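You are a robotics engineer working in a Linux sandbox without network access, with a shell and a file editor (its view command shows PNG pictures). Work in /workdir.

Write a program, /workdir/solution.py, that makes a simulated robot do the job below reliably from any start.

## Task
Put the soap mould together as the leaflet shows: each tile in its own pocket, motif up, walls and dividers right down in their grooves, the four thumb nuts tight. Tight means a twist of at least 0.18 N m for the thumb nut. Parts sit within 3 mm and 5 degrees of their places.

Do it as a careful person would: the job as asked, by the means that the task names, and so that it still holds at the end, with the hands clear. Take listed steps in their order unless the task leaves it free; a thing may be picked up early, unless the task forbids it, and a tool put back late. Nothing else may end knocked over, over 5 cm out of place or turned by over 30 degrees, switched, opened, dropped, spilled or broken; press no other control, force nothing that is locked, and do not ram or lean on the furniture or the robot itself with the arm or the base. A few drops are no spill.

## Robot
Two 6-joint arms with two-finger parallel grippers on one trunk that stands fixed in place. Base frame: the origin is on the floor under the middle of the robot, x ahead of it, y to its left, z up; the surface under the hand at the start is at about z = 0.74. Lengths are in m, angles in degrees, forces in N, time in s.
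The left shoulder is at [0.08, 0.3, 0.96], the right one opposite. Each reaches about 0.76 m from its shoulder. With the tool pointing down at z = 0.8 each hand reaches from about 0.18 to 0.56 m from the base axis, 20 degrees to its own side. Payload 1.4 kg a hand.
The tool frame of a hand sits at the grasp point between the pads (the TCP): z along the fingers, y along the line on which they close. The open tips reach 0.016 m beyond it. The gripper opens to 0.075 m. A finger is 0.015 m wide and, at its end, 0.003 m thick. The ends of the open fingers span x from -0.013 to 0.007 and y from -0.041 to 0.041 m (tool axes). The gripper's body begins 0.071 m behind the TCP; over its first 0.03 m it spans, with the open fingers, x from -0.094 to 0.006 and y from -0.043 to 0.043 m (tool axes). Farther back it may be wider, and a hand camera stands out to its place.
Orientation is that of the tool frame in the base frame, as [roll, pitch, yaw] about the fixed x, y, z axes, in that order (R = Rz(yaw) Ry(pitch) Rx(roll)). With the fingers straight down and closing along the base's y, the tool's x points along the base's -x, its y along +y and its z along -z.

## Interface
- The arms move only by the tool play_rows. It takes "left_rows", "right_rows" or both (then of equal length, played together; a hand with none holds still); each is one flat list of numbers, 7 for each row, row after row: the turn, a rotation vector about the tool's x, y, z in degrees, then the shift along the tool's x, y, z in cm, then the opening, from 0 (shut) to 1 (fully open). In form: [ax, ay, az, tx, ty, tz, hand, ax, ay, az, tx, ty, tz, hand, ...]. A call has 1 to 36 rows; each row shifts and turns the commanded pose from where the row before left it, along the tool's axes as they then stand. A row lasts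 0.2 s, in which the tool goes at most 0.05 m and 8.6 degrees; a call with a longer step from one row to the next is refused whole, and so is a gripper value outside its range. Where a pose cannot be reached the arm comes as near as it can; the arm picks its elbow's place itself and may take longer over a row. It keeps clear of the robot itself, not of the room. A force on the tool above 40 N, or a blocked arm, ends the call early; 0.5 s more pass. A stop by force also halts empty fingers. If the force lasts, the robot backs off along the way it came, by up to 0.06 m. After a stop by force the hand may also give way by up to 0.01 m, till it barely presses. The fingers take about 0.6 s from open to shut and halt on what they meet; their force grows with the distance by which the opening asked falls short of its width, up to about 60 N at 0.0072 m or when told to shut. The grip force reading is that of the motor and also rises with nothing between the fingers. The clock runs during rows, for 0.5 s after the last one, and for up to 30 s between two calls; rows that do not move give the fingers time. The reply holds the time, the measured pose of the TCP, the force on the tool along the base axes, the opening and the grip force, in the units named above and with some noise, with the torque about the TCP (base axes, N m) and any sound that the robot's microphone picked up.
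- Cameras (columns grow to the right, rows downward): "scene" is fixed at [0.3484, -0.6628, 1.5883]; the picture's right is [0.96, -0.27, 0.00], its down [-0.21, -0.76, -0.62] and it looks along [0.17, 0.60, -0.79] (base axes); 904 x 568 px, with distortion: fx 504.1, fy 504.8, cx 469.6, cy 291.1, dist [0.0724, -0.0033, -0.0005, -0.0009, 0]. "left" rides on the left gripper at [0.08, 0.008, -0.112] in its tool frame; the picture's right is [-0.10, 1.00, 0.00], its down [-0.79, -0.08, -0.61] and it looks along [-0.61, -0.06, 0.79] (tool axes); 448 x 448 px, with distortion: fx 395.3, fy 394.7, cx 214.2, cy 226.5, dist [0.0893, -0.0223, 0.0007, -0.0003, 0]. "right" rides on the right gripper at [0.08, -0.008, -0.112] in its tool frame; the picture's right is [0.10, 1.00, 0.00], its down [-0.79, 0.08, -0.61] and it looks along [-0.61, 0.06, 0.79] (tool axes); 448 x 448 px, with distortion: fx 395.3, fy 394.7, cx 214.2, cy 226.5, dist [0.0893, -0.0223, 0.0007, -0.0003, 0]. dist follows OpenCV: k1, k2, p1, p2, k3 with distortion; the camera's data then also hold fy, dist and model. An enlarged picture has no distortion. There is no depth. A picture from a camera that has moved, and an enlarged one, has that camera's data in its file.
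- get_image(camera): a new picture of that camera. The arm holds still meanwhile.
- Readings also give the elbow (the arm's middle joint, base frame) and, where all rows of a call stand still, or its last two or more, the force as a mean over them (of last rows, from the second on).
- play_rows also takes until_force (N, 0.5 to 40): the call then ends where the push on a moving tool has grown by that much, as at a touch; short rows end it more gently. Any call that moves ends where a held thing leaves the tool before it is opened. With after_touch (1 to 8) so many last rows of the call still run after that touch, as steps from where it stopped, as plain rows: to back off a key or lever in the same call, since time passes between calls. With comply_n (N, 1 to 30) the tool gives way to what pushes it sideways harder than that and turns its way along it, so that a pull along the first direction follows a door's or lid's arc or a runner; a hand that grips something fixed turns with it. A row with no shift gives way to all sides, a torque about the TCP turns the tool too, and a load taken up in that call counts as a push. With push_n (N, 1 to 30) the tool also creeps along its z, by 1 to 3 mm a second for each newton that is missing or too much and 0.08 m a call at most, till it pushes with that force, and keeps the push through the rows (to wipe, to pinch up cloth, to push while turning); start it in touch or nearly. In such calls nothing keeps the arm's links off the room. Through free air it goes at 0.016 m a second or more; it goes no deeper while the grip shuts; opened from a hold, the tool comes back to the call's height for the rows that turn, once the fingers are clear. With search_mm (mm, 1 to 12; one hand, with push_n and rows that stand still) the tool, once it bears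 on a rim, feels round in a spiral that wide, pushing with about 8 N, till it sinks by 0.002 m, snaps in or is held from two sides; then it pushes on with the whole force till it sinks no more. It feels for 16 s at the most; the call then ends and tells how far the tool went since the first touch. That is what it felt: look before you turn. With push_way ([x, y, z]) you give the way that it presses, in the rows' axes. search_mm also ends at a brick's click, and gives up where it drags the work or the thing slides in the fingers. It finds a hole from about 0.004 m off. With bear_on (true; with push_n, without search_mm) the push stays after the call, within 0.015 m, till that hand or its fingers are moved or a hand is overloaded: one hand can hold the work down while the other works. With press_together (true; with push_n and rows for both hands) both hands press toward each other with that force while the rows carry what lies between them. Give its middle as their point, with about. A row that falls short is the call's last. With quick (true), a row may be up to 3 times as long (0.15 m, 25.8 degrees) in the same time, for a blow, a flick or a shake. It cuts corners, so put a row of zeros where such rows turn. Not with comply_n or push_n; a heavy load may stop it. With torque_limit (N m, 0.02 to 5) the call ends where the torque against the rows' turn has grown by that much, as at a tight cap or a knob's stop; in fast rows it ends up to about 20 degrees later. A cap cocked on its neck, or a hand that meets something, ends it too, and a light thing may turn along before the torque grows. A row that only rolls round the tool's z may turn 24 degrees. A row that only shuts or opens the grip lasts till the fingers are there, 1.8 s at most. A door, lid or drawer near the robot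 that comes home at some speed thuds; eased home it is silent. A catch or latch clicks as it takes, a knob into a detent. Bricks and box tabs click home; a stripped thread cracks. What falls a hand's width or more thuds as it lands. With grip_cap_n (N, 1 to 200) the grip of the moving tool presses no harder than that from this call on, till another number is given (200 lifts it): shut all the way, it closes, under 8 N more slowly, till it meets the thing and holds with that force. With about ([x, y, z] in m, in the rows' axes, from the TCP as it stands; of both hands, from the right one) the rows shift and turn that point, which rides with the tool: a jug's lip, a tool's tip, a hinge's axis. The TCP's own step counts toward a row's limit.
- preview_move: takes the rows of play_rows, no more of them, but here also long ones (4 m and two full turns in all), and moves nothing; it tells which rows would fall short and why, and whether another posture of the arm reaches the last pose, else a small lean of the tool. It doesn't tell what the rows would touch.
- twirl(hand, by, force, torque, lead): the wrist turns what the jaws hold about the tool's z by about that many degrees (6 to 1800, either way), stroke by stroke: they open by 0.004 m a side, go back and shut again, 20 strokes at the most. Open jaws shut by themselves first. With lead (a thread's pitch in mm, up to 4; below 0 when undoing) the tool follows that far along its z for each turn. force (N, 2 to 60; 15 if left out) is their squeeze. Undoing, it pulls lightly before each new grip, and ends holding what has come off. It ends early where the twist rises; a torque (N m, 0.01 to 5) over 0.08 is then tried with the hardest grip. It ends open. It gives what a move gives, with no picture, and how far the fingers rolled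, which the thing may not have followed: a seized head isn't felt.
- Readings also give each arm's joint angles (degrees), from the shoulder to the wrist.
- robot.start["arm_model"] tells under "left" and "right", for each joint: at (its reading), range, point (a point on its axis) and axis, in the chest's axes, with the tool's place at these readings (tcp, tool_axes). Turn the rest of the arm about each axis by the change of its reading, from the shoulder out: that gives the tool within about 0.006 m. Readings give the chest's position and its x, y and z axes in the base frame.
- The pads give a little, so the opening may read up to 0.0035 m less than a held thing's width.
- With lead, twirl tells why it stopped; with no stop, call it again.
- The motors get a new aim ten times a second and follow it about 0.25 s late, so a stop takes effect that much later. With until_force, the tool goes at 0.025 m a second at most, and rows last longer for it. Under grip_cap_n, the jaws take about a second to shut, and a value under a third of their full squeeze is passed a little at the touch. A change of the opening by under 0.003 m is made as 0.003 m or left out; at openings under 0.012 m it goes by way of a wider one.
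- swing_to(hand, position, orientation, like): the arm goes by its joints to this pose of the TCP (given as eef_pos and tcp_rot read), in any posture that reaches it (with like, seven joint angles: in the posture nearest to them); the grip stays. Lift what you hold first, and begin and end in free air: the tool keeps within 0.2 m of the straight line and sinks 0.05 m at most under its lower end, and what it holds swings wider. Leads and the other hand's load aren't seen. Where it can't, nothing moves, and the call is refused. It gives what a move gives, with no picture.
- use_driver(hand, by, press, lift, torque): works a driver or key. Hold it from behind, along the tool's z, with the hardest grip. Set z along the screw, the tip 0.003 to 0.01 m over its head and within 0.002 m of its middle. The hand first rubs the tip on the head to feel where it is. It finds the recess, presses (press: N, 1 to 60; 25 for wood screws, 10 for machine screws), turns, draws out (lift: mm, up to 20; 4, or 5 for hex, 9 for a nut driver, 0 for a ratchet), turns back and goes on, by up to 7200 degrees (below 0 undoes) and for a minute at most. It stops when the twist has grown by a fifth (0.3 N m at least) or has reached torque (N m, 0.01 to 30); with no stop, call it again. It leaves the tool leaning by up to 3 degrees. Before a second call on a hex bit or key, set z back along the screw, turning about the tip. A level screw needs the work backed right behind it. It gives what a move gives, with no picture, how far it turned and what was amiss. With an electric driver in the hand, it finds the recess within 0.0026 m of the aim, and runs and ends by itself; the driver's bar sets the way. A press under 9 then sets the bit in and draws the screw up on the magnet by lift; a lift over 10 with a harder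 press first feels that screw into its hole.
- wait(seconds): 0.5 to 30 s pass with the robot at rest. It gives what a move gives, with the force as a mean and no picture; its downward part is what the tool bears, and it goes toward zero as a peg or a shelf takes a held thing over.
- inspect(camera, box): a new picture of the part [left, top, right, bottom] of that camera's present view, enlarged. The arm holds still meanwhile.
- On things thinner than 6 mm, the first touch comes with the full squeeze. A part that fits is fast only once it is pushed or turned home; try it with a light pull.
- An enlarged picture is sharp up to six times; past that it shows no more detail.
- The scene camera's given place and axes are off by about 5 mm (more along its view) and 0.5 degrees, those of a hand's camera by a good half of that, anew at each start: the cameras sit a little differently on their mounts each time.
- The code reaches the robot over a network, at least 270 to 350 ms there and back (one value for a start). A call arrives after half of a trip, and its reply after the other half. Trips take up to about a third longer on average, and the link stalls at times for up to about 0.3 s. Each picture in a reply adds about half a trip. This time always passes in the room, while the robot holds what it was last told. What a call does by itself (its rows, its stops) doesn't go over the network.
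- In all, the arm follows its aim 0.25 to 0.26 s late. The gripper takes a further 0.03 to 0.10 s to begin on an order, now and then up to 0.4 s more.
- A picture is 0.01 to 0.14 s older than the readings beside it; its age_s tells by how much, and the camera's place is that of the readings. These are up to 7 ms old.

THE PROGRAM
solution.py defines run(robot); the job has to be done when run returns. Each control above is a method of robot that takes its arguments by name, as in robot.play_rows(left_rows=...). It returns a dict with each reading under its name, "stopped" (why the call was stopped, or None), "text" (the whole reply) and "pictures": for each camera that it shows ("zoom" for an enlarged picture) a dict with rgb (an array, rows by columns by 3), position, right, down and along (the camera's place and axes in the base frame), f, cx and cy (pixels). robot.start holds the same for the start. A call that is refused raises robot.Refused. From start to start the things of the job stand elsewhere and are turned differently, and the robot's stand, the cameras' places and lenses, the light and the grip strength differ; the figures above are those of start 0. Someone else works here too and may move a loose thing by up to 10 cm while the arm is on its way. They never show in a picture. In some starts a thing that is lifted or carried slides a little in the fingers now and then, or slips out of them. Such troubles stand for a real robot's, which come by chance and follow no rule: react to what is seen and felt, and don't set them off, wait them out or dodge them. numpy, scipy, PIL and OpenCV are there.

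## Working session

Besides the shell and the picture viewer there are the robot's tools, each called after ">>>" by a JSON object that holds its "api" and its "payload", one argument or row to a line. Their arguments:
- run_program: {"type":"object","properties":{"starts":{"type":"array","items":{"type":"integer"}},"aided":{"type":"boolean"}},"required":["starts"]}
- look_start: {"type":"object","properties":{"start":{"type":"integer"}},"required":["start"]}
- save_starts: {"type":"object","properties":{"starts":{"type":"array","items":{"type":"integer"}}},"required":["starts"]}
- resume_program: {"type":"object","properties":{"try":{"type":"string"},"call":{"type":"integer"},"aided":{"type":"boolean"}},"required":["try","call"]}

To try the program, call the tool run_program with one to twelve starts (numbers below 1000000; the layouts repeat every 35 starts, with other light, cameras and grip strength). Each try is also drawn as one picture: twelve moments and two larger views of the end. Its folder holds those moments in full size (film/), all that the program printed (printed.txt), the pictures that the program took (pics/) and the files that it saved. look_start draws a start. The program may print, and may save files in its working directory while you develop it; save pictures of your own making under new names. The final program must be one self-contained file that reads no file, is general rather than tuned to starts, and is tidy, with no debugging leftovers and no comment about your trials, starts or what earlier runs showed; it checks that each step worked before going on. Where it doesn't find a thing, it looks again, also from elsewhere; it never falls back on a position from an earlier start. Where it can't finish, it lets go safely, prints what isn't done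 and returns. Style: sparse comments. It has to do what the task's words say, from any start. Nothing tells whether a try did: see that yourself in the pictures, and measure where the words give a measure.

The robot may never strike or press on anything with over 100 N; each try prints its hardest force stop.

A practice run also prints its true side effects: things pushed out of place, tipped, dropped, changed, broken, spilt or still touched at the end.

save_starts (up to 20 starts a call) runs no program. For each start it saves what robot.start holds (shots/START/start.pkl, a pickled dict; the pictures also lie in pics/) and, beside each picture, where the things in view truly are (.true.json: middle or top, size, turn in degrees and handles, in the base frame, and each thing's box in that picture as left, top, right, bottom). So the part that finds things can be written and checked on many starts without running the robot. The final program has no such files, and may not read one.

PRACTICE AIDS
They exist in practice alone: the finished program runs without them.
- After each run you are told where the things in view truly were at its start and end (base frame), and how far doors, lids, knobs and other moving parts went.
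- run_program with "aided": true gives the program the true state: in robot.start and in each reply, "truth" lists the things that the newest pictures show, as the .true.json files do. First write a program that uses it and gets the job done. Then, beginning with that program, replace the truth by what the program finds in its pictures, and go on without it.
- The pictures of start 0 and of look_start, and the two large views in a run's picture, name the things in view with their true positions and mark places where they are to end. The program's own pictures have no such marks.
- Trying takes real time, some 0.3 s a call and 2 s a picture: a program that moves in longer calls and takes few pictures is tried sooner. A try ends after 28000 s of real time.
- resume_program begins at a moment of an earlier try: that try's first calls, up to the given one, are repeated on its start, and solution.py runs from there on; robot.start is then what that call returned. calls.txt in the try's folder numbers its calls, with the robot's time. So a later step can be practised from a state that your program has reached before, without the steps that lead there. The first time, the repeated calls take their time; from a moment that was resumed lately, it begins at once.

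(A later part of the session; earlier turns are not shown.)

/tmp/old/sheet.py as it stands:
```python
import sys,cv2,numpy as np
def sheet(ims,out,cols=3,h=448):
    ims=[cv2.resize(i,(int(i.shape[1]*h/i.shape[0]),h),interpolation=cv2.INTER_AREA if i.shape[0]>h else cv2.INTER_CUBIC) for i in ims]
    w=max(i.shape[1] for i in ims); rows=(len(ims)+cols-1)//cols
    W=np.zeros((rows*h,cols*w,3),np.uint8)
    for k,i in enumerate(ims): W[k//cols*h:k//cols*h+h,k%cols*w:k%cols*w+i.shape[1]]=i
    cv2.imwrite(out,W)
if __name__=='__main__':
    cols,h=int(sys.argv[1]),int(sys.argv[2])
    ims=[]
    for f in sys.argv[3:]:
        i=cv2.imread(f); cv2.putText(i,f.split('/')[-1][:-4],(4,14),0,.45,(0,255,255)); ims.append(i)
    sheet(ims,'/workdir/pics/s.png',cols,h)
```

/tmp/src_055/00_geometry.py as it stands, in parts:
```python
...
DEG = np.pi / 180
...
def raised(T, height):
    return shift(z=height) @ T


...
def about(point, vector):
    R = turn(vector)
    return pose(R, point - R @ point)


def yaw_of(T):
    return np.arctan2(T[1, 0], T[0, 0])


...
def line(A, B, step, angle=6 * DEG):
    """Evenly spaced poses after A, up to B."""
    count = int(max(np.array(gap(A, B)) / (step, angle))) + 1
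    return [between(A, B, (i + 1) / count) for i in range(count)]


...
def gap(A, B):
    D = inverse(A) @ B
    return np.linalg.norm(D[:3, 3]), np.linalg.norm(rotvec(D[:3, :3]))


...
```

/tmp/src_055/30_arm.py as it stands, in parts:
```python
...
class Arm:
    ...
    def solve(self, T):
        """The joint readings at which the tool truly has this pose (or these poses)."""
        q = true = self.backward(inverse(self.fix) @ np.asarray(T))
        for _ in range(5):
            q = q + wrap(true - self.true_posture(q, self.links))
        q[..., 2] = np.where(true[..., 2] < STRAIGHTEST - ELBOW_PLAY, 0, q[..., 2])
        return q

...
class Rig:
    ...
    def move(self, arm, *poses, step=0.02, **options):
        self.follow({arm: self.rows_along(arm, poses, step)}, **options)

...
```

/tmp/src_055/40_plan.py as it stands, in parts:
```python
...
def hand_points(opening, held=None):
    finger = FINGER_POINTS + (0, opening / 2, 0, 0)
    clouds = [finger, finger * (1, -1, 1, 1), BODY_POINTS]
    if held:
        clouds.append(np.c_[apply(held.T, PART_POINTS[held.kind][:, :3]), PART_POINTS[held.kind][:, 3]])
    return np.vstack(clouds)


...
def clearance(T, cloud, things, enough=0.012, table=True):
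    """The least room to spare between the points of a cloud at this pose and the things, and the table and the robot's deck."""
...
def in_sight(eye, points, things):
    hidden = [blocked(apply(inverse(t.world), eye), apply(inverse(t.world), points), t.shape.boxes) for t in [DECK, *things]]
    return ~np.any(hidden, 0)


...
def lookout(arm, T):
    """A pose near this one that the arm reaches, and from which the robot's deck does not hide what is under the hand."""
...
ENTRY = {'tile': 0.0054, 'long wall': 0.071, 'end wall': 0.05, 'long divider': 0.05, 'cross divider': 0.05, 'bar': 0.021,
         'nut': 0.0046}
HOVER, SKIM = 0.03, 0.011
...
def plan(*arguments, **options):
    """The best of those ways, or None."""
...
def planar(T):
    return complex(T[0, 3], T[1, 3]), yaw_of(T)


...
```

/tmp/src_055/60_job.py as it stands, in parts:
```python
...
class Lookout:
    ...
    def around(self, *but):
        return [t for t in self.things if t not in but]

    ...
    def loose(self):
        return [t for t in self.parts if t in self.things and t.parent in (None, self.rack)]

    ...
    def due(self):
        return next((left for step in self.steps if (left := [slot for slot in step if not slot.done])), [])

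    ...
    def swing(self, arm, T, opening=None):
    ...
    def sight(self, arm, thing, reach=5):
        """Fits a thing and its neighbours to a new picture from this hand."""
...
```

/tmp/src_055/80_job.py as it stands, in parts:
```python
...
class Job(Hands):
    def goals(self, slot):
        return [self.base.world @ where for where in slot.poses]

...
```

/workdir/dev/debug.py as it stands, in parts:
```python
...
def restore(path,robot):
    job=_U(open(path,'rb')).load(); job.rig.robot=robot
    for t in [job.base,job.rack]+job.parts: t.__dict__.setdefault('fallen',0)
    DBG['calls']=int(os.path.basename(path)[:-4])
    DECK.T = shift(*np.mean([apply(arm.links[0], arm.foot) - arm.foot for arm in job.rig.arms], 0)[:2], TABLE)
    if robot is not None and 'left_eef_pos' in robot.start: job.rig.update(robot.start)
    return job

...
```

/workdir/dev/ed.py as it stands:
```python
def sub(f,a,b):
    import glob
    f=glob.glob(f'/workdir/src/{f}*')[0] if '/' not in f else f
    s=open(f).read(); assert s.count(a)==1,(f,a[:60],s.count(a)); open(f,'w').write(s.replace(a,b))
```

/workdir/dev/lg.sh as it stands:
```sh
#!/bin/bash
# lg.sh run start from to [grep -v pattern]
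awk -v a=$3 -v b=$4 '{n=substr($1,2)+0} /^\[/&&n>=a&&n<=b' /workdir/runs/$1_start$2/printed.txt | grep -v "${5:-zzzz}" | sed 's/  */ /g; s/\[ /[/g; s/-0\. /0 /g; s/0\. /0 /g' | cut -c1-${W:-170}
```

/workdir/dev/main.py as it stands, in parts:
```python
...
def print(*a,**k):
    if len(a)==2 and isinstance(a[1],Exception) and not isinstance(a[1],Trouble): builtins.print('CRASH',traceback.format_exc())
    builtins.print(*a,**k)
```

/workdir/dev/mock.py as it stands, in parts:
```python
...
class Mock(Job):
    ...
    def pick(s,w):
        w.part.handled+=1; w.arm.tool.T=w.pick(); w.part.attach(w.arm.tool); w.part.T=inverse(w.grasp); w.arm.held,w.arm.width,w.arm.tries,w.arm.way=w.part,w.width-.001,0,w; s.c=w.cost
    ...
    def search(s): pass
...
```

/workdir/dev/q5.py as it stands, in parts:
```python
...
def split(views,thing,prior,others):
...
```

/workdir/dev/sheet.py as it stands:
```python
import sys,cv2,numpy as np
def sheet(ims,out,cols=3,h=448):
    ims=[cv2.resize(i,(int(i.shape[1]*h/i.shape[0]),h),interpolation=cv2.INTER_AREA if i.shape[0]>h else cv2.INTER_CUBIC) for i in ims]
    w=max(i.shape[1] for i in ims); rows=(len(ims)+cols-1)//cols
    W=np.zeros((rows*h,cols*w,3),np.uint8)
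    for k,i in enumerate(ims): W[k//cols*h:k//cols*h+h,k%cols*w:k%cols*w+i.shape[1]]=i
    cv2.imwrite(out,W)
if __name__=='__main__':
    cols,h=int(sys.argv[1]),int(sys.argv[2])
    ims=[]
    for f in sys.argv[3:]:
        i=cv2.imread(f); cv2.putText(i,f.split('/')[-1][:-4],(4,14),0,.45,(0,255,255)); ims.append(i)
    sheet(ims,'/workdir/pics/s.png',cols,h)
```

```bash
cd /workdir && cat dev/q30.py; python dev/q30.py 055_start214 803 990 right | head -60; grep -n "DECK\|deck" src/*.py | cut -c1-220
```

```text
import sys,glob,json,os,numpy as np
exec(open('/workdir/dev/base.py').read()) if os.path.exists('/workdir/dev/base.py') else None
np.set_printoptions(precision=1,suppress=True,linewidth=170)
RUN,A_,B_,side=sys.argv[1],int(sys.argv[2]),int(sys.argv[3]),sys.argv[4]
ns={}; exec(''.join(open(f).read() for f in sorted(glob.glob('/workdir/src/*.py'))),ns); globals().update({k:v for k,v in ns.items() if k[0]!='_'})
arm=Arm(side)
for f in sorted(glob.glob(f'/workdir/runs/{RUN}/pics/*_{side}.json'),key=lambda f:int(os.path.basename(f).split('_')[0])):
    n=int(os.path.basename(f).split('_')[0])
    if A_<=n<=B_:
        d=json.load(open(f)); C=camera_pose(d); T=C@inverse(arm.camera.T)
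        print(n,T[:3,3]*1e3,(T[:3,2]*57.3),'yaw %.1f'%(yaw_of(T)/DEG),arm.backward(T)/DEG)
866 [268.3 -95.5 992.2] [-18.1  28.1 -46.6] yaw 100.4 [ 18.    5.8 108.6  76.   55.7  90.5]
868 [ 230.1 -114.1  949.1] [-15.2   1.1 -55.2] yaw 171.2 [ 34.5  12.8 101.8  77.5  80.4  42.1]
874 [207.6 -88.  803.8] [-25.9  -1.  -51.1] yaw 175.5 [ 39.   36.9 109.3  55.9  74.3  39.7]
879 [ 231.7 -111.7  988.1] [ 20.3 -16.6 -51. ] yaw -69.6 [ 70.2   7.3 103.5  78.9 115.5 -40.8]
890 [ 232.8 -156.8  968. ] [ 17.6 -14.4 -52.6] yaw -80.7 [ 63.1  -1.7 115.3  71.7 112.8 -37.5]
892 [233.  -75.2 990.8] [ 23.2 -15.8 -50. ] yaw -60.6 [ 74.2  13.   97.3  79.8 117.7 -45.7]
900 [ 259.9 -154.9  937.5] [ -3.8 -14.7 -55.3] yaw -95.3 [ 47.   14.5 102.3  76.7  97.3 -36.6]
910 [ 229.2 -169.1 1015.2] [ 17.6 -12.7 -53. ] yaw -79.0 [ 62.3  -6.8 108.7  81.4 112.  -40.3]
912 [245.9 -91.5 978.7] [ 19.2  -5.6 -53.7] yaw -28.9 [ 69.   -2.3 113.   67.6 110.4 -83.2]
919 [212.1 -82.2 804.7] [-25.3  -0.5 -51.4] yaw 175.4 [ 39.2  37.2 108.   56.1  74.2  40.3]
924 [ 234.5 -195.9  975.6] [-16.   17.2 -52.3] yaw 161.8 [  9.    2.7 110.4  81.   70.1  26.9]
926 [ 243.8  -89.6 1007.4] [ 22.5  -3.5 -52.6] yaw -48.4 [ 70.2  -2.3 106.9  70.7 112.9 -64.8]
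932 [213.3 -80.9 807.8] [-25.3   0.5 -51.4] yaw 175.5 [ 38.9  36.6 108.1  56.   73.5  40. ]
936 [ 279.  -108.5 1010. ] [-11.8  25.2 -50.1] yaw 92.9 [ 17.2   0.3 106.9  77.2  61.2 100.6]
944 [208.3 -87.  803.5] [-25.3  -0.8 -51.4] yaw 175.1 [ 39.1  36.6 109.6  55.4  74.5  40.3]
949 [ 260.  -240.   934.7] [-22.2  20.6 -48.6] yaw 172.9 [ -0.9  17.3 107.1  80.4  69.3   6. ]
951 [239.3 -77.6 992.5] [ 19.2  -9.4 -53.2] yaw -36.1 [ 71.7   4.6 103.5  75.1 111.7 -72.3]
960 [ 255.5 -197.2  954.5] [-14.   15.3 -53.4] yaw 174.2 [ 11.    6.8 109.   75.7  72.   17. ]
962 [ 235.9 -135.6 1018.5] [ 22.2   9.5 -51.9] yaw -15.4 [  64.2  -29.6  125.5   64.7  106.1 -105.9]
964 [242.2 -86.6 975.9] [ 22.7 -11.7 -51.3] yaw -54.9 [ 71.6   7.  106.1  71.3 116.2 -55. ]
968 [ 240.9 -217.5 1012.9] [ 18.4  38.8 -37.9] yaw 35.0 [-25.3 -37.2 141.9  75.3  41.4 110.7]
970 [244.5 -96.8 979.3] [ -5.6  23.7 -51.9] yaw 95.5 [ 24.9 -11.2 122.7  63.1  65.4 109.8]
972 [ 231.6 -116.6  978.2] [ 23.   -7.4 -52. ] yaw -66.4 [ 70.1  -2.6 114.1  67.7 114.9 -46.5]
976 [ 268.3 -136.5  945.2] [ -7.8 -11.5 -55.6] yaw -100.5 [ 45.1  19.1  94.   80.7  92.6 -33.5]
978 [ 252.9 -112.4 1000.6] [ 15.1  -5.4 -55. ] yaw -46.8 [ 62.9  -2.5 106.4  74.  106.1 -71.5]
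986 [ 236.8 -157.9  997.6] [ 18.4  -1.9 -54.2] yaw -72.3 [ 59.8 -14.  116.3  69.6 107.1 -50.3]
src/10_shapes.py:158:    'deck': Shape((0, 0, 0), [(-200, 176, -465, 465, 50, 126), (-20, 120, 235, 365, 126, 330), (-20, 120, -365, -235, 126, 330)]),
src/10_shapes.py:175:DECK = Thing('deck', shift(z=TABLE))
src/20_vision.py:17:        self.rgb, self.camera, self.screens = picture['rgb'], camera, [DECK, *screens]
src/40_plan.py:49:    """The least room to spare between the points of a cloud at this pose and the things, and the table and the robot's deck."""
src/40_plan.py:53:    for thing in [DECK] * table + things:
src/40_plan.py:70:    hidden = [blocked(apply(inverse(t.world), eye), apply(inverse(t.world), points), t.shape.boxes) for t in [DECK, *things]]
src/40_plan.py:125:    """A pose near this one that the arm reaches, and from which the robot's deck does not hide what is under the hand."""
src/40_plan.py:250:def off_deck(poses, margin):
src/40_plan.py:251:    """Whether the hand stays that far from the front of the robot's deck at these poses."""
src/40_plan.py:252:    front, top = apply(DECK.world, DECK.shape.boxes[0, :, 1])[::2]
src/40_plan.py:264:    good = (ease > -slack) & off_deck(poses, -0.1 * slack) & off_deck(arm.forward(q[0]), -0.004 - 0.1 * slack)
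src/40_plan.py:424:        good = (on > 4 * DEG) & (q[0, :, 2] > STRAIGHTEST + bend) & off_deck(poses, 0.003)
src/40_plan.py:602:            if all(clearance(T, cloud, [DECK, *staying], table=False) > 0.004 for T in ways[:, i]):
src/50_find.py:118:    return np.min([box_distance(apply(inverse(t.world), points), t.shape.boxes) for t in [DECK, *things]], 0)
src/50_find.py:340:    poses = np.array([T for T in poses if not any(overlap(Thing('rack', T), t) for t in [DECK, *known])]).reshape(-1, 4, 4)
src/60_job.py:127:        DECK.T = shift(*np.mean([apply(arm.links[0], arm.foot) - arm.foot for arm in self.rig.arms], 0)[:2], TABLE)
src/60_job.py:218:            near_deck = bump(np.array([0.26, 0]), 0.13) * any(t.kind == 'nut' for t in self.lost())
src/60_job.py:219:            wanted = wanted / wanted.max() * (1 + 4 * near_deck) + sum(bump(point, 0.05) for point in doubtful)
```

```bash
cd /workdir && python dev/sheet.py 4 400 runs/055_start214/pics/816_right.png runs/055_start214/pics/859_right.png runs/055_start214/pics/979_right.png runs/055_start214/pics/983_right.png; ls runs/055_start214/film; W=170 bash dev/lg.sh 055 214 828 965 'TEXT\|recover\|search\|found\|return_rack\|!!' | cut -c1-150
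```

```text
00_0s.png
01_67s.png
02_132s.png
03_241s.png
04_382s.png
05_586s.png
06_814s.png
07_1065s.png
08_1319s.png
09_1631s.png
10_2020s.png
11_2488s.png
[828 2321s] STOPPED play_rows stopped in row 15 (right hand): the force on the tool passed its limit at 46 N (the readings are from after the stop); t
[836 2338s] > pick right nut(0.217,-0.108,0.740,0) cost 0.9 lean 0 tilt 5 at 2 open 42
[838 2350s] STOPPED play_rows stopped in row 15 (right hand): the force on the tool passed its limit at 48 N (the readings are from after the stop); t
[846 2365s] > pick right nut(0.217,-0.108,0.740,0) cost 1.6 lean 0 tilt 5 at 2 open 42
[848 2373s] STOPPED play_rows stopped in row 15 (right hand): the force on the tool passed its limit at 51 N (the readings are from after the stop); t
[856 2390s] > pick right nut(0.219,-0.106,0.740,0) cost 1.7 lean 0 tilt 5 at 2 open 42
[859 2398s] fit sight 0.79/56 nut 0.00/0 [0 0 0 0 0 -0.]|nut 0.79/56 [-1.9 -1.6 0 0 0 -0.1] [-0.7 0.2 1. 0 0 0 ]
[860 2402s] STOPPED play_rows stopped in row 1 (right hand): the force on the tool passed its limit at 49 N (the readings are from after the stop); th
[869 2421s] > pick right nut(0.219,-0.106,0.740,-0) cost 1.8 lean 0 tilt 5 at 2 open 42
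[872 2429s] fit sight 0.76/56 nut 0.00/0 [0 0 0 0 0 -0.]|nut 0.76/56 [-0.7 -0.7 0 0 0 0 ] [-1.1 0.1 2.1 0 0 0 ]
[873 2434s] STOPPED play_rows stopped in row 1 (right hand): the force on the tool passed its limit at 47 N (the readings are from after the stop); th
[881 2448s] > pick right nut(0.218,-0.107,0.740,-0) cost 0.8 lean 0 tilt 5 at 2 open 42
[884 2456s] fit sight 0.76/57 nut 0.00/0 [0 0 0 0 0 -0.]|nut 0.76/57 [-1.5 -1. 0 0 0 0.2] [-0.5 0.1 0.8 0 0 0 ]
[885 2460s] STOPPED play_rows stopped in row 1 (right hand): the force on the tool passed its limit at 57 N (the readings are from after the stop); th
[894 2478s] > pick right nut(0.217,-0.108,0.740,0) cost 1.0 lean 0 tilt 5 at 2 open 42
[896 2486s] STOPPED play_rows stopped in row 15 (right hand): the force on the tool passed its limit at 50 N (the readings are from after the stop); t
[903 2498s] > pick right nut(0.217,-0.108,0.740,0) cost 2.2 lean 0 tilt 5 at 2 open 42
[904 2504s] STOPPED play_rows stopped in row 23 (right hand): the force on the tool passed its limit at 54 N (the readings are from after the stop); t
[911 2518s] > pick right nut(0.217,-0.108,0.740,0) cost 3.4 lean 0 tilt 5 at 2 open 42
[912 2524s] STOPPED play_rows stopped in row 21 (right hand): the force on the tool passed its limit at 48 N (the readings are from after the stop); t
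[920 2539s] > pick right nut(0.217,-0.108,0.740,0) cost 1.0 lean 0 tilt 5 at 2 open 42
[922 2546s] STOPPED play_rows stopped in row 15 (right hand): the force on the tool passed its limit at 45 N (the readings are from after the stop); t
[930 2565s] > pick right nut(0.220,-0.107,0.740,-0) cost 3.6 lean 0 tilt 5 at 2 open 42
[932 2575s] STOPPED play_rows stopped in row 14 (right hand): the force on the tool passed its limit at 44 N (the readings are from after the stop); t
[940 2591s] > pick right nut(0.220,-0.105,0.740,0) cost 3.9 lean 0 tilt 5 at 2 open 42
[943 2599s] fit sight 0.77/56 nut 0.00/0 [0 0 0 0 0 -0.]|nut 0.77/56 [-2.7 -2.5 0 0 0 -0.1] [-0.8 0.3 1.2 0 0 0 ]
[944 2603s] STOPPED play_rows stopped in row 1 (right hand): the force on the tool passed its limit at 47 N (the readings are from after the stop); th
[953 2619s] > pick right nut(0.220,-0.106,0.740,0) cost 3.6 lean 0 tilt 5 at 2 open 42
[956 2627s] fit sight 0.79/56 nut 0.00/0 [0 0 0 0 0 0.]|nut 0.79/56 [-2.2 -1.3 0 0 0 0.1] [-0.7 0.1 1. 0 0 0 ]
[957 2632s] STOPPED play_rows stopped in row 1 (right hand): the force on the tool passed its limit at 58 N (the readings are from after the stop); th[ WARN:0@0.009] global loadsave.cpp:275 findDecoder imread_('runs/055_start214/pics/816_right.png'): can't open/read file: check file path/integrity
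[ WARN:0@0.009] global loadsave.cpp:275 findDecoder imread_('runs/055_start214/pics/859_right.png'): can't open/read file: check file path/integrity
[ WARN:0@0.009] global loadsave.cpp:275 findDecoder imread_('runs/055_start214/pics/979_right.png'): can't open/read file: check file path/integrity
[ WARN:0@0.009] global loadsave.cpp:275 findDecoder imread_('runs/055_start214/pics/983_right.png'): can't open/read file: check file path/integrity
Traceback (most recent call last):
  File "/workdir/dev/sheet.py", line 13, in <module>
    sheet(ims,'/workdir/pics/s.png',cols,h)
    ~~~~~^^^^^^^^^^^^^^^^^^^^^^^^^^^^^^^^^^
  File "/workdir/dev/sheet.py", line 3, in sheet
    ims=[cv2.resize(i,(int(i.shape[1]*h/i.shape[0]),h),interpolation=cv2.INTER_AREA if i.shape[0]>h else cv2.INTER_CUBIC) for i in ims]
                           ^^^^^^^
AttributeError: 'NoneType' object has no attribute 'shape'
```

```bash
cd /workdir && PYTHONPATH=dev python - <<'EOF'
from ed import sub
sub('40','''def lookout(arm, T):
    """A pose near this one that the arm reaches, and from which the robot's deck does not hide what is under the hand."""
''','''def lookout(arm, T, opening, things):
    """A free pose near this one that the arm reaches, and from which the robot's deck does not hide what is under the hand."""
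''')
sub('40','''    poses = np.array([about(T[:3, 3], lean * DEG) @ T for lean in sorted(leans, key=np.linalg.norm)])
    for pose_, ease in zip(poses, arm.ease(arm.solve(poses))):
        if ease > 0 and in_sight((pose_ @ arm.camera.T)[:3, 3], spot[None], [])[0]:
            return pose_
    return T
''','''    poses = np.array([raised(about(T[:3, 3], lean * DEG) @ T, rise) for rise in (0, 0.025, 0.05) for lean in sorted(leans, key=np.linalg.norm)])
    room = lambda pose_: clearance(pose_, hand_points(opening), things, 0.008)
    for pose_, ease in zip(poses, arm.ease(arm.solve(poses))):
        if ease > 0 and in_sight((pose_ @ arm.camera.T)[:3, 3], spot[None], [])[0] and min(map(room, line(T, pose_, 0.02))) > room(T) - 0.002:
            return pose_
    return T
''')
sub('70','''        self.swing(arm, lookout(arm, raised(target(), HOVER)), opening)
        for reach in (5, 2, 2):
            self.sight(arm, thing, reach)
            hover = lookout(arm, raised(target(), HOVER))
            if gap(arm.tool.T, hover)[0] < 0.003:
                break
            self.rig.move(arm, hover)
''','''        hover = lambda: lookout(arm, raised(target(), HOVER), opening, self.around(thing))
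        self.swing(arm, hover(), opening)
        for reach in (5, 2, 2):
            self.sight(arm, thing, reach)
            if gap(arm.tool.T, hover())[0] < 0.003:
                break
            self.rig.move(arm, hover())
''')
EOF
grep -n "def line" -A8 src/00_geometry.py; grep -n "lookout(" src/*.py dev/*.py | cut -c1-120
cat > dev/q34.py <<'EOF'
import sys,glob,re
for f in sorted(glob.glob(f'/workdir/runs/{sys.argv[1]}_*/printed.txt')):
    out=[];cur=None
    for l in open(f):
        if '> tighten' in l: cur=[0,[]]; out.append(cur)
        m=re.search(r'twist True ([\d.]+) \[.*, (.*)\] w',l)
        if cur is None: continue
        if m and m[1]=='12': cur[0]+=1
        elif m: cur[1].append(m[2])
        m=re.search(r'STOPPED play_rows stopped in row (\d+).*(torque|force)',l)
        if m: cur[1].append(f'S{m[1]}')
    print(f.split('/')[3])
    for c in out: print('   ',c[0],' '.join(c[1]))
EOF
python dev/q34.py 055
```

```text
86:def line(A, B, step, angle=6 * DEG):
87-    """Evenly spaced poses after A, up to B."""
88-    count = int(max(np.array(gap(A, B)) / (step, angle))) + 1
89-    return [between(A, B, (i + 1) / count) for i in range(count)]
90-
91-
92-def downward(yaw, tilt=0.0, p=(0, 0, 0)):
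93-    """A tool that points down, its camera looking towards yaw; tilt swings the fingers that way."""
94-    return pose(turn((0, 0, yaw)) @ turn((0, -tilt, 0)) @ np.diag([-1.0, 1.0, -1.0]), p)
src/40_plan.py:124:def lookout(arm, T, opening, things):
src/70_hands.py:41:        hover = lambda: lookout(arm, raised(target(), HOVER), opening, self.around(thing))
055_start210
    9 0.04 0.06 0.03 0.04 0.0 0.02 0.04 0.02 0.09 0.06 0.08 0.08 0.02 0.02 0.28 0.59
    13 0.03 0.02 0.04 0.02 0.05 0.05 0.05 0.05 0.08 0.04 0.03 0.1 0.02 0.06 0.04 0.1 0.02 0.03 0.03 0.28 S4 -0.01
    9 0.04 0.05 0.05 0.06 0.09 0.09 0.06 -0.01 0.04 0.04 0.06 0.11 S8 0.09
    9 0.09 0.06 0.07 0.08 0.06 0.03 0.03 0.07 0.04 0.05 0.05 0.31 S6 -0.06
055_start211
    11 0.04 0.0 0.08 0.03 0.05 0.05 0.07 0.04 0.04 0.04 0.07 0.07 0.06 0.22 S7 -0.01
    9 0.08 0.04 -0.01 0.04 0.04 0.0 0.04 0.02 0.03 0.01 0.07 0.03 0.01 0.11 0.27 S6 -0.04
    9 0.03 0.03 0.05 0.07 0.06 0.04 0.07 0.04 0.06 0.07 0.06 0.34 S5 -0.1
    9 0.06 0.03 0.06 0.09 0.05 0.04 0.05 0.01 0.05 0.04 0.14 0.39
055_start212
    9 0.04 0.04 0.06 0.06 0.01 0.04 0.02 0.06 0.06 0.06 0.03 0.01 -0.01 0.07 0.09 0.5
    12 0.06 0.04 0.01 0.09 0.05 0.05 0.06 0.05 0.04 0.05 0.02 0.06 0.07 0.05 0.03 0.09 0.04 0.33 0.47
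    9 0.02 0.04 0.02 0.05 0.09 0.04 0.07 0.05 0.08 0.03 0.07 0.09 S8 -0.05
    9 0.05 0.02 0.02 0.07 0.04 0.05 0.06 0.1 0.08 -0.01 0.07 0.32 S8 -0.05
055_start213
    13 0.05 0.06 0.05 0.04 0.07 0.07 0.1 0.1 0.09 0.05 0.07 0.01 0.06 -0.02 0.03 0.04 0.07 0.05 0.14 0.49
    9 0.05 0.02 0.06 0.03 0.01 0.04 0.02 0.13 0.05 0.05 0.02 0.05 0.07 0.05 0.06 0.13 S7 -0.05
    9 0.03 0.04 0.03 0.06 0.01 0.05 0.05 0.05 0.02 0.05 0.15 0.52
    9 0.06 0.02 0.06 0.03 0.06 0.08 0.03 0.06 0.08 0.03 0.04 0.25 S4 -0.07
055_start214
    9 0.07 0.04 0.05 0.08 0.06 0.05 0.05 0.07 0.04 0.06 0.02 0.24 S5 0.0
    9 0.04 0.04 0.03 0.07 0.03 0.05 0.03 0.04 0.08 0.05 0.07 0.19 S3 0.03 S15 S1 S15 S15 S15 S1 S1 S1 S15 S23 S21 S15 S14 S1 S1 S14
    9 0.01 0.02 0.05 -0.01 0.05 0.01 0.02 0.03 0.06 0.07 0.03 0.05 0.07 0.03 0.25 0.6
    9 0.04 0.04 0.01 0.01 0.05 0.02 0.05 0.04 0.03 0.04 0.07 0.0 0.06 0.05 0.18 S8 0.01
055_start215
    11 -0.02 0.03 -0.03 0.03 0.04 0.03 0.02 0.08 0.02 0.03 0.05 0.02 0.01 0.01 -0.01 0.14 0.22 S7 -0.02
    9 0.05 0.04 0.06 0.05 0.06 0.05 0.02 0.04 0.04 0.08 0.33 0.19 S3 -0.07
    15 0.02 0.03 0.06 0.02 0.09 0.06 0.04 0.02 0.06 0.07 0.01 0.04 0.04 0.05 0.06 0.02 0.06 0.06 0.2 0.17 S3 -0.02
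    9 0.06 -0.01 0.07 0.01 0.03 0.06 0.03 0.05 0.05 0.01 0.14 S8 0.01
055_start216
    9 0.01 0.04 0.03 0.0 0.03 0.03 0.06 0.03 0.02 0.02 0.13 0.45
    17 0.1 0.08 0.07 0.08 0.08 0.05 0.03 0.05 0.08 0.05 0.04 0.05 0.09 0.05 0.01 0.02 0.05 0.06 0.08 0.25 0.35 0.46
    9 0.03 0.05 0.01 0.06 0.05 0.04 0.04 0.03 0.04 0.02 0.09 0.23 S7 -0.03
    9 0.06 0.08 0.07 0.04 0.03 0.07 0.06 0.05 0.06 0.04 0.04 0.04 0.07 0.22 0.12 S3 0.0
055_start217
    9 0.05 0.06 0.04 0.05 0.0 0.05 0.05 0.06 0.03 0.08 0.11 S8 -0.03
    9 0.04 0.06 0.05 0.06 0.04 0.06 0.03 0.03 0.04 0.03 0.18 0.54
    9 0.03 0.12 0.03 0.04 0.02 0.04 0.05 0.04 0.05 0.08 0.03 -0.01 0.02 0.06 0.05 0.24 S8 0.01
    13 0.04 0.01 0.01 0.06 0.04 0.04 0.06 0.01 0.03 0.06 0.04 0.04 0.05 0.03 0.01 0.03 0.07 0.04 0.07 0.3 S3 -0.18
055_start218
    9 0.02 0.08 0.06 0.07 0.06 0.02 0.05 0.06 0.05 0.06 0.28 0.62
    9 0.04 0.01 0.05 0.04 0.06 0.05 0.01 0.06 0.07 0.1 0.07 0.2 S8 -0.04
    9 0.04 0.05 0.06 0.04 0.05 0.02 0.02 0.06 0.02 0.08 0.03 0.05 0.03 0.01 0.38
    11 -0.02 0.07 0.05 0.03 0.04 0.05 0.08 0.0 0.08 0.04 0.07 0.07 0.04 0.05 0.07 0.29 S8 0.07
055_start219
    11 0.07 0.08 0.0 0.04 0.01 0.04 0.03 0.05 0.06 0.04 0.0 0.06 0.05 0.02 0.0 0.08 0.29 S7 0.05
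    9 0.01 -0.01 0.03 0.04 0.04 -0.03 0.04 0.04 0.03 0.08 0.06 0.45
    15 0.05 0.06 0.07 0.01 0.1 0.09 0.02 0.06 0.03 0.05 0.04 0.04 0.06 0.11 0.09 0.07 0.03 0.37
    9 -0.01 0.01 0.08 0.06 0.05 0.01 0.05 0.03 0.03 0.05 0.14 S7 0.05
```

```bash
cd /workdir && cat > dev/q35.py <<'EOF'
import sys,glob,re,time
src=''.join(open(f).read() for f in sorted(glob.glob('/workdir/src/*.py')))+open('/workdir/dev/debug.py').read()
exec(src)
job=restore('/workdir/runs/055_start214/ck/803.pkl',None)
arm=job.rig.right
nut=min((t for t in job.loose() if t.kind=='nut'),key=lambda t:abs(planar(t.world)[0]-(0.217-0.107j)))
slots=[s for s in job.due() if not s.part]
for k in range(6):
    nut.handled=k+1
    way=plan(arm,nut,job.things,job.goals(slots[0]),ENTRY['nut'])
    T=raised(way.pick(),HOVER); t=time.time()
    H=lookout(arm,T,way.opening,job.around(nut)); t=time.time()-t
    O=lookout(arm,T,way.opening,[])
    c=lambda T:clearance(T,hand_points(way.opening),job.around(nut),0.03)*1e3
    print(k,'cost %.1f'%way.cost,'yaw %.0f'%(yaw_of(T)/DEG),T[:3,3]*1e3,'room pick %.1f hover %.1f'%(c(way.pick()),c(T)),'new',np.array(gap(H,T))*(1e3,57.3),'%.1f'%c(H),'old',np.array(gap(O,T))*(1e3,57.3),'%.1f'%c(O),'%.2fs'%t)
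EOF
python dev/q35.py
```

```text
0 cost 2.8 yaw 180 [ 222.81 -106.28  789.08] room pick 0.0 hover 5.8 new [50. 20.] 8.0 old [ 0. 20.] -12.6 0.05s
1 cost 2.8 yaw 180 [ 222.81 -106.28  789.08] room pick 0.0 hover 5.8 new [50. 20.] 8.0 old [ 0. 20.] -12.6 0.05s
2 cost 3.3 yaw 180 [ 222.81 -106.28  789.08] room pick 0.0 hover 5.8 new [50. 20.] 8.0 old [ 0. 20.] -12.6 0.05s
3 cost 3.4 yaw 180 [ 222.81 -106.28  789.08] room pick 0.0 hover 5.8 new [50. 20.] 8.0 old [ 0. 20.] -12.6 0.05s
4 cost 4.5 yaw 180 [ 222.81 -106.28  789.08] room pick 0.0 hover 5.8 new [50. 20.] 8.0 old [ 0. 20.] -12.6 0.04s
5 cost 4.1 yaw 180 [ 222.81 -106.28  789.08] room pick 0.0 hover 5.8 new [50. 20.] 8.0 old [ 0. 20.] -12.6 0.05s
```

```bash
cd /workdir && cat src/50_find.py
```

```text
# ---------------------------------------------------------------- finding things anywhere on the table

# Logarithms of red and of blue over green.
WOOD, DARK_WOOD, WHITE = [(0.11, -0.22)], [(0.32, -0.3)], [(0, -0.02)]
COLOURS = {'base': WOOD, 'long wall': WOOD, 'end wall': WOOD, 'long divider': WHITE, 'cross divider': WHITE,
           'bar': DARK_WOOD, 'rack': DARK_WOOD, 'nut': [(0.24, -0.76)], 'stripe': [(0.75, 0)],
           'tile': [(0.21, 0.07), (0.2, 0.39), (-0.34, 0.25), (-0.74, 0.02), (0.03, -0.45), (0.37, -0.53)]}
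SLOT_PLAY = spread((3, 0.7, 0), (3, 0, 0))
HUES = {'pink': -15, 'orange': 29, 'yellow': 56, 'teal': 179, 'blue': 208, 'purple': 265}


def likeness(rgb, kind):
    """How well pixels match the colour of a kind of thing, paler or deeper as the light may make it."""
    tone, palest, match = np.log(rgb + np.float32(8)), np.interp(rgb.max(-1), (200, 255), (0.75, 0.45)), 0
    chroma = tone[..., ::2] - tone[..., 1:2]
    for wanted in np.array(COLOURS[kind], np.float32):
        depth = np.clip(chroma @ wanted / (wanted @ wanted), palest, 1.5)
        miss = ((chroma - depth[..., None] * wanted) ** 2).sum(-1) / (0.2 if kind == 'nut' else 0.1) ** 2
        match = np.maximum(match, 1 / (1 + miss) ** 2)
    return np.where(rgb.min(-1) > 225, np.maximum(match, 0.4), match) * (rgb.max(-1) > 35)


def brass(view):
    """The middles of the patches that have the nuts' colour."""
    _, _, stats, middles = cv2.connectedComponentsWithStats((likeness(cv2.blur(view.rgb, (3, 3)), 'nut') > 0.3) * view.free)
    return middles[1:][stats[1:, 4] > 20]


class Face:
    """The outline of a part's face and points inside it, in the frame at its middle."""

    def __init__(self, kind, a, b):
        if kind == 'nut':
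            self.outline = np.array([(a / 2 * np.cos(k), b / 2 * np.sin(k)) for k in np.arange(21) * np.pi / 10])
        else:
            ring = rectangle(a, b)
            self.outline = np.vstack([np.linspace(p, q, int(np.hypot(*np.subtract(p, q)) ** 0.5 * 30) + 2)[:-1]
                                      for p, q in zip(ring, ring[1:] + ring[:1])] + ring[:1])
        self.kind, self.inner = kind, self.outline[::2] * (0.94 if kind == 'base' else 0.65)

    def rate(self, view, frames, blur=2.0):
        """How much of the outline and colour the picture shows at each of these frames, and the share of it that is in view."""
        placed = lambda points: points @ np.swapaxes(frames[:, :3, :2], 1, 2) + frames[:, None, :3, 3]
        edge, share = view.trace(placed(self.outline), blur)
        uv = view.project(placed(self.inner))
        seen = view.inside(uv)
        colour = (likeness(view.rgb[view.nearest(uv)], self.kind) * seen).sum(1) / np.maximum(seen.sum(1), 1)
        return np.array([edge * colour, share]) * (((view.camera.world - frames)[:, :3, 3] * frames[:, :3, 2]).sum(1) > 0)


class Rest(Face):
    """A way in which a part can lie level, by the turn that takes it there and its height over the table."""

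    def __init__(self, kind, angles=(0, 0, 0), height=0.0):
        R, size = turn(np.array(angles) * DEG), SHAPES[kind].size
        self.size = abs(R) @ size
        self.top = TABLE + height + self.size[2]
        self.T = pose(R, -UP * self.size[2] / 2 - R[:, 2] * size[2] / 2)
        super().__init__(kind, *self.size[:2])

    def guesses(self, view):
        """Frames of the top face that would explain something in the picture."""
        if self.kind == 'nut':
            spots = (view.on_plane(brass(view), self.top - 0.002)[:, None] + grid(*[(-0.004, 0.004)] * 2, step=0.002)).reshape(-1, 2) @ (1, 1j)
            ways = 1 + 0 * spots
        else:
            ends = view.on_plane(np.vstack([view.lines, view.lines[:, ::-1]]), self.top) @ (1, 1j)
            length, rows = abs(ends[:, 1] - ends[:, 0]), []
            for (a, b), across in ((self.size[:2], 1), (self.size[1::-1], 1j)):
                k = (length > 0.2 * a) & (length < a + 0.008) & (a > 0.03)
                along = (ends[k, 1] - ends[k, 0]) / length[k]
                rows += [(ends[k, 0] + along * complex(a, side * b) / 2, along * across) for side in (1, -1)]
            spots, ways = np.concatenate(rows, 1)
        k = (spots.real > 0.17) & (np.hypot(spots.real - 0.06, abs(spots.imag) - 0.3) < 0.88)
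        level = lambda z, height: np.c_[z.real, z.imag, height + 0 * z.real]
        return frames_of(level(ways[k], 0), level(1j * ways[k], 0), level(spots[k], self.top))


def frames_of(x, y, origins):
    frames = np.tile(np.eye(4), (len(x), 1, 1))
    frames[:, :3] = np.stack([x, y, np.cross(x, y), origins], -1)
    return frames


def likeliest(found, count):
    """The best of these rated poses that are not much alike; at most three along one line."""
    best, ends = [], np.array([(0.07, 0, 0.02, 1), (-0.07, 0, 0.02, 1)]).T
    for value, T in found:
        if value < 0.08 or len(best) == count:
            break
        offsets = [(inverse(other) @ T @ ends)[:3] - UP[:, None] * 0.02 for other in best]
        in_line = [abs(off[0].mean()) for off in offsets if abs(off[1:]).max() < 0.008 and abs(off[0].mean()) < 0.1]
        if len(in_line) < 3 and min(in_line, default=1) > 0.008:
            best.append(T)
    return best


def rating(views, face, frames, blur=2.0):
    value, share = sum((face.rate(view, frames, blur) for view in views), np.zeros((2, len(frames))))
    return value / (share + 0.7)


def candidates(views, rests, count):
    """The likeliest poses of a thing that lies level."""
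    found = []
    for rest in rests:
        frames = [np.zeros((0, 4, 4))]
        for view in views:
            guesses = rest.guesses(view)
            value, share = rest.rate(view, guesses)
            frames.append(guesses[np.argsort(-value / (share + 0.3))[:60]])
        frames = np.vstack(frames)
        found += zip(rating(views, rest, frames), frames @ rest.T)
    return likeliest(sorted(found, key=lambda option: -option[0]), count)


def room_at(points, things):
    return np.min([box_distance(apply(inverse(t.world), points), t.shape.boxes) for t in [DECK, *things]], 0)


def edges_in_space(views, kind, known):
    """The ends of straight edges that border on a kind's colour in two views and belong to nothing known; the clearest first."""
    fans, edges, longest = [], [np.zeros((0, 2, 3))], SHAPES[kind].size[0]
    for view in views:
        middle, way = view.lines.mean(1), view.lines[:, 1] - view.lines[:, 0]
        beside = view.nearest(np.array([middle + side * unit(way)[:, ::-1] * (3, -3) for side in (1, -1)]))
        lines = view.lines[(likeness(view.rgb[beside], kind).max(0) > 0.25) & (np.hypot(*way.T) > 0.3 * longest * view.f[0] / 0.5)]
        fans.append((view.camera.world[:3, 3], view.rays(lines)))
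    for (eye, rays), (other_eye, other_rays) in itertools.permutations(fans, 2):
        normals = np.cross(other_rays[:, 0], other_rays[:, 1])
        ends = eye + rays[:, None] * (normals @ (other_eye - eye) / (rays @ normals.T + 1e-12)).swapaxes(1, 2)[..., None]
        sides = (np.cross(other_rays, (ends.mean(2) - other_eye)[:, :, None]) * normals[:, None]).sum(-1)
        length = np.linalg.norm(ends[:, :, 1] - ends[:, :, 0], axis=-1)
        good = (sides[..., 0] > 0) & (sides[..., 1] < 0) & (length > 0.3 * longest) & (length < longest + 0.008)
        edges.append(ends[good & (abs(ends[..., 2] - TABLE - 0.065) < 0.068).all(-1)])
    edges = np.vstack(edges)
    chains = np.linspace(edges[:, 0], edges[:, 1], 9, axis=1)
    value, share = np.sum([view.trace(chains, 2.0) for view in views], 0)
    order = np.argsort(-value / (share + 0.7) * np.linalg.norm(edges[:, 1] - edges[:, 0], axis=1) ** 0.5)
    order = order[np.sort(np.unique(np.round(edges[order].reshape(-1, 6) / 0.006), axis=0, return_index=True)[1])][:1500]
    return edges[order[room_at(chains[order, ::4].reshape(-1, 3), known).reshape(-1, 3).max(1) > 0.003]]


def tilted_candidates(views, kind, known, count):
    """The likeliest poses of a part that may lean on other things, found by swinging its broad face about each edge."""
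    size, rolls, found = SHAPES[kind].size, np.arange(0, 360, 6) * DEG, []
    wide = 1 + int(size[2] > size[1])
    face, into = Face(kind, size[0], size[wide]), shift(z=-size[3 - wide] / 2) @ pose(turn((np.pi / 2 * (wide - 1), 0, 0))) @ shift(z=-size[2] / 2)
    for ends in edges_in_space(views, kind, known)[:60]:
        along = unit(ends[1] - ends[0])
        level = unit(np.cross(UP, along))
        across = np.outer(np.cos(rolls), level) + np.outer(np.sin(rolls), np.cross(along, level))
        frames = np.vstack([frames_of(along + 0 * across, side * across, middle + across * size[wide] / 2) for side in (1, -1)
                            for middle in (ends[0] + along * size[0] / 2, ends[1] - along * size[0] / 2)])
        frames = frames[(frames[:, 2, 2] > -0.2) & (frames[:, 2, 3] > TABLE)]
        found += sorted(zip(rating(views, face, frames, 4.0), frames @ into), key=lambda option: -option[0])[:4]
    found.sort(key=lambda option: -option[0])
    poses = likeliest((option for option in found if not any(overlap(Thing(kind, option[1]), t, 0.3) for t in known)), count)
    return [T if T[2, 2] > 0 else flipped(Thing(kind, T), 0) for T in poses]


def brass_spots(views, known, count):
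    """Poses on the table or on other things at which the views show most of the nuts' colour."""
    spots = np.vstack([np.c_[view.on_plane(middles, z + 0.011), np.full(len(middles), z)]
                       for view in views for middles in [brass(view)] for z in TABLE + np.arange(0, 0.085, 0.004)])
    spots = spots[((spots[:, 2] == TABLE) | (room_at(spots - UP * 0.003, known) < 0)) & (room_at(spots + UP * 0.01, known) > 0.006)]
    ball, best = np.vstack([np.eye(3), -np.eye(3)]) * 0.005 + UP * 0.011, []
    for value, spot in sorted(((shade(views, spot + ball, 'nut', known), spot) for spot in spots), key=lambda option: -option[0]):
        if value > 0.2 and len(best) < count and all(gap(T, shift(*spot))[0] > 0.02 for T in best):
            best.append(shift(*spot))
    return best


def sliding(thing, mm, degrees):
    """A prior for a thing that may have slid and turned; one that lies on others may also have tilted."""
    loose = 0.0 if lay_flat(thing) else 0.6
    s = spread((mm, mm, loose * mm), (loose * degrees, loose * degrees, degrees))
    return (np.kron(np.eye(2), thing.world[:3, :3].T) * s)[:, s > 0]


def grounded(thing):
    F = stance(thing)[0]
    return F[2, 3] < TABLE + 0.003 and F[2, 2] > 0.997


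def lay_flat(thing):
    """Puts a thing that is all but on the table right on it, and tells whether it is."""
    F = stance(thing)[0]
    if grounded(thing):
        thing.T = flat(*F[:2, 3], TABLE, yaw_of(F)) @ inverse(F) @ thing.T
    return grounded(thing)


def inner_points(thing):
    middle = thing.shape.hull[0].mean(1)
    return apply(thing.world, middle + (PART_POINTS[thing.kind][:, :3] - middle) * np.maximum(1 - 0.008 / thing.shape.size, 0))


def overlap(a, b, share=0.06):
    return gap(a.world, b.world)[0] < 0.3 and (box_distance(apply(inverse(b.world), inner_points(a)), b.shape.boxes) < 0.001).mean() > share


def possible(thing, others):
    """Whether a thing could lie like that: on the table or on another, but neither in it nor right over its like."""
    if any(overlap(thing, t) or t.kind == thing.kind and abs(planar(t.world)[0] - planar(thing.world)[0]) < 0.015 for t in others):
        return False
    return grounded(thing) or clearance(raised(thing.world, -0.005), PART_POINTS[thing.kind], others, table=False) < 0


def surface(thing):
    """A ring of points on whichever face is uppermost."""
    W, size, k = thing.world, thing.shape.size, np.arange(24) * np.pi / 12
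    if thing.kind == 'nut' and not upright(thing):
        return apply(W, NUT_HEAD + 0.007 * np.c_[np.cos(k), np.sin(k), 0 * k])
    axis = abs(W[2, :3]).argmax()
    ring = np.roll(np.c_[np.full(24, 0.5 * np.sign(W[2, axis])), 0.35 * np.cos(k), 0.35 * np.sin(k)], axis, 1)
    return apply(W, ring * size + UP * size[2] / 2) + UP * 0.0005


def showing(view, points, things):
    uv = view.project(points)
    return uv[view.inside(uv) & in_sight(view.camera.world[:3, 3], points, [*things, *view.screens])]


def colours_at(views, points, things):
    pixels = [view.rgb[view.nearest(showing(view, points, things))] for view in views]
    return np.vstack([np.zeros((0, 3))] + pixels)


def shade(views, points, kind, things=()):
    """How well the points match a kind's colour where the views show them."""
    return np.r_[0, likeness(colours_at(views, points, things), kind)].mean()


def tint(views, tile, things):
    """The votes of a tile's pixels for each of the hues. The sides count too, since glare may wash out the top."""
    half, rgb = tile.shape.size / 2, [np.zeros((0, 3))]
    for axis, side in itertools.product(range(3), (1, -1)):
        face = grid(*[(side * (h + 0.0005),) * 2 if a == axis else (0.005 - h, h - 0.005) for a, h in enumerate(half)], step=0.007)
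        face = apply(tile.world, face + UP * half[2])
        facing = [view for view in views if unit(view.camera.world[:3, 3] - face[0]) @ tile.world[:3, axis] * side > 0.25]
        rgb.append(colours_at(facing, face, things))
    rgb = np.vstack(rgb)
    chroma = rgb @ np.exp(2j * np.pi / 3 * np.arange(3))
    weight = abs(chroma) * np.where(rgb.max(1) < 245, 1, 0.03) * (1 - likeness(rgb, 'base'))
    return weight @ np.exp(-0.5 * (wrap(np.angle(chroma)[:, None] - np.radians(list(HUES.values()))) / (14 * DEG)) ** 2)


def best_views(views, thing, count=4):
    points = surface(thing)
    worth = [len(showing(v, points, [])) * v.f[0] / np.linalg.norm(v.camera.world[:3, 3] - points.mean(0)) for v in views]
    return [views[i] for i in np.argsort(worth)[::-1][:count] if worth[i] > 0]


def coloured(views, thing, others):
    """Whether the views show a thing's colour on it; only by that does a tile differ from an empty pocket."""
    own, wood = (shade(best_views(views, thing), surface(thing), kind, others) for kind in (thing.kind, 'base'))
    return own > 0.25 and (thing.kind != 'tile' or grounded(thing) or own > wood + 0.1)


def examine(views, thing, prior, others, riders=(), closely=True):
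    """Fits a thing to the views that show it best, each of which may be a little off, and tells how well they bear it out."""
    views = best_views(views, thing)
    cameras = {view.camera: view.doubt for view in views}
    play = {t: SLOT_PLAY for t in riders if closely and thing.kind == 'rack'}
    fit = Fit(views, [thing, *riders], {thing: prior, **cameras, **play}, others, spacing=4)
    fit.search([thing, *cameras] if len(views) == 1 else [thing], count=800)
    for node in [*cameras, *play] if closely else ():
        fit.search([node], count=300)
    support, points = fit.refine((4.0, 3.0, 2.0, 1.5)).support()
    for camera in cameras:
        camera.T = fit.start[camera]
    return support * points / (points + 3)


def shift_along(views, thing, others):
    """Moves a long part along itself to where its ends and notches match best."""
    start, steps, scores = thing.T, np.arange(-5, 5)[:, None], {}
    for middle in np.arange(-100, 101, 10) if thing.shape.size[0] > 0.15 > thing.shape.size[1] else ():
        thing.T = start @ shift(middle * MM)
        edges = [Edges(view, [thing], others, 4) for view in views]
        values = sum(e.locate({thing: np.eye(6, 1) * MM}).score(steps, 2.0) for e in edges if len(e.owner)) + 0 * steps[:, 0]
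        scores.update(zip(middle + steps[:, 0], values))
    best = max(scores, key=lambda d: scores[d] * (1.08 if abs(d) < 5 else 1), default=0)
    thing.T = start @ shift(best * MM * (abs(best) >= 5))
    return abs(best) >= 5


def flipped(thing, axis):
    return thing.T @ about(UP * thing.shape.size[2] / 2, np.eye(3)[axis] * np.pi)


def orient(views, thing, prior, others, axis):
    """Like examine, but also tries the thing the other way round."""
    options = []
    for T in (thing.T, flipped(thing, axis)):
        thing.T = T
        value = examine(views, thing, prior, others)
        stripe = apply(thing.world, grid((-0.04, 0.04), (-0.098, -0.096), (0.0201, 0.0201), step=0.004))
        options.append((value + (shade(views, stripe, 'stripe', others) if thing.kind == 'base' else 0), value, thing.T))
    _, value, thing.T = max(options, key=lambda option: option[0])
    return value


def tumble(views, nut, others, closely=False):
    """Like examine, but tries a nut in all the ways in which it can lie."""
    F, options = stance(nut)[0], []
    for incline, yaw in [(0, 0), (180, 0), *itertools.product((48, 90), range(0, 360, 30))]:
        nut.T = F @ flat(0, 0, 0, yaw * DEG) @ nut_rest(incline * DEG)
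        options.append((examine(views, nut, sliding(nut, 2.5, 8 if incline % 180 else 1), others, closely=closely), nut.T))
    value, nut.T = max(options, key=lambda option: option[0])
    return value


def find_base(views, base, riders, known):
    """Moves the base to its likeliest place, and tells how well the views bear that out."""
    before, poses, options = base.T, candidates(views, [Rest('base')], 6), []
    if riders:
        walls = candidates(views, [Rest('long wall', height=PLATE * MM)], 4)
        poses += [before] + [T @ shift(y=side * STUDS[0][1] * MM, z=-PLATE * MM) for T in walls for side in (1, -1)]
    for T in poses:
        base.T = T @ flat(0, 0, 0, np.pi * (T[:3, 0] @ before[:3, 0] < 0))
        options.append((examine(views, base, on_table(3, 2), known, riders, False), base.T))
    value, base.T = max(options, key=lambda option: option[0], default=(0, before))
    if riders:
        return examine(views, base, on_table(1.5, 1), known, riders)
    return orient(views, base, on_table(1.5, 1), known, 2) if value > 0.4 else 0


def find_rack(views, rack, dividers, known, missing):
    """Finds the rack with these dividers in it, of which so many may be missing; gives what it found."""
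    def trial(T, order, slots, closely):
        rack.T = T
        riders = [Thing(t.kind, shift(y=y, z=0.006), parent=rack) for t, y in zip(order, slots)]
        return examine(views, rack, on_table((6, 2), 1.5), known, riders, closely), rack.T, slots, zip(order, riders)

    top, edges = Rest('rack'), [Rest(kind, height=0.006) for kind in ('cross divider', 'long divider')]
    places = [shift(y=y, z=0.006) for y in RACK_SLOTS]
    poses = candidates(views, [top], 12) + [T @ inverse(place) for T in candidates(views, edges, 40) for place in places]
    poses = np.array([T for T in poses if not any(overlap(Thing('rack', T), t) for t in [DECK, *known])]).reshape(-1, 4, 4)
    worth = rating(views, top, poses @ inverse(top.T)) * (3 - len(dividers) / 2)
    worth += sum(rating(views, edges[0], poses @ place @ inverse(edges[0].T)) for place in places) * bool(dividers)
    poses = likeliest(sorted(zip(worth, poses), key=lambda option: -option[0]), 14)
    fillings = [slots for count in range(len(dividers) + 1)[-1 - missing:] for slots in itertools.combinations(RACK_SLOTS, count)]
    options = [trial(T, dividers, slots, False) for T in poses for slots in fillings]
    if not options:
        return []
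    _, T, slots, _ = max(options, key=lambda option: option[0])
    orders = {tuple(t.kind for t in order): order for order in itertools.permutations(dividers, len(slots))}
    value, rack.T, _, riders = max((trial(T, order, slots, True) for order in orders.values()), key=lambda option: option[0])
    found, riders = [rack] if value > 0.65 - 0.07 * missing else [], dict(riders)
    for divider, rider in riders.items() if found else ():
        if not missing:
            divider.T = rider.world
        if not missing or find_at(views, divider, rider.world, SLOT_PLAY, known + [rack] + [t for t in riders.values() if t is not rider]):
            found.append(divider)
    return found


def find_at(views, part, T, prior, known):
    """Moves a part to about this pose if the views show it there, and tells whether they do."""
    trial = Thing(part.kind, T)
    value = examine(views, trial, prior, known)
    found = bool(value > 0.64 and coloured(views, trial, known) and possible(trial, known))
    part.T = trial.T if found else part.T
    return found


def detect(views, wanted, known, fallen=False):
    """Moves the wanted things to where the views show them, and gives those that they do show."""
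    found, before = [], {t: t.T for t in wanted}
    for kind in dict.fromkeys(t.kind for t in wanted):
        group, options, rolled = [t for t in wanted if t.kind == kind], [], fallen and kind == 'nut'
        if rolled:
            poses = brass_spots(views, known + found, len(group) + 2)
        else:
            poses = candidates(views, [Rest(kind, (angle, 0, 0)) for angle in (0, 90)[:1 + fallen]], len(group) * (3 + 2 * fallen) + 3)
            poses += tilted_candidates(views, kind, known + found, 3 * len(group) + 3) if fallen else []
        for T in poses:
            trial = Thing(kind, T)
            if rolled or not any(overlap(trial, t, 0.3) for t in known + found):
                prior = sliding(trial, 3 + fallen, 2 + fallen)
                value = tumble(views, trial, known + found) if rolled else examine(views, trial, prior, known + found, closely=False)
                if coloured(views, trial, known + found):
                    options.append((value + 0.05 * grounded(trial), trial))
        for value, trial in sorted(options, key=lambda option: -option[0]):
            if value > 0.5 - 0.08 * rolled and group and possible(trial, known + found):
                found.append(min(group, key=lambda t: gap(t.T, trial.T)[0]))
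                group.remove(found[-1])
                found[-1].T = trial.T
    for thing in list(found):
        others, prior = [t for t in known + found if t is not thing], sliding(thing, 1.5, 1)
        shift_along(best_views(views, thing), thing, others)
        axis = 2 if 'wall' in thing.kind else 0 if fallen and 'divider' in thing.kind else None
        value = examine(views, thing, prior, others) if axis is None else orient(views, thing, prior, others, axis)
        lay_flat(thing)
        if value < (0.56 - 0.08 * fallen if thing.kind == 'nut' else 0.66) or not possible(thing, others):
            found.remove(thing)
            thing.T = before[thing]
        elif 'wall' in thing.kind and not upright(thing) and thing.T[:3, 0] @ before[thing][:3, 0] < 0:
            thing.T = flipped(thing, 1)
    return found
```

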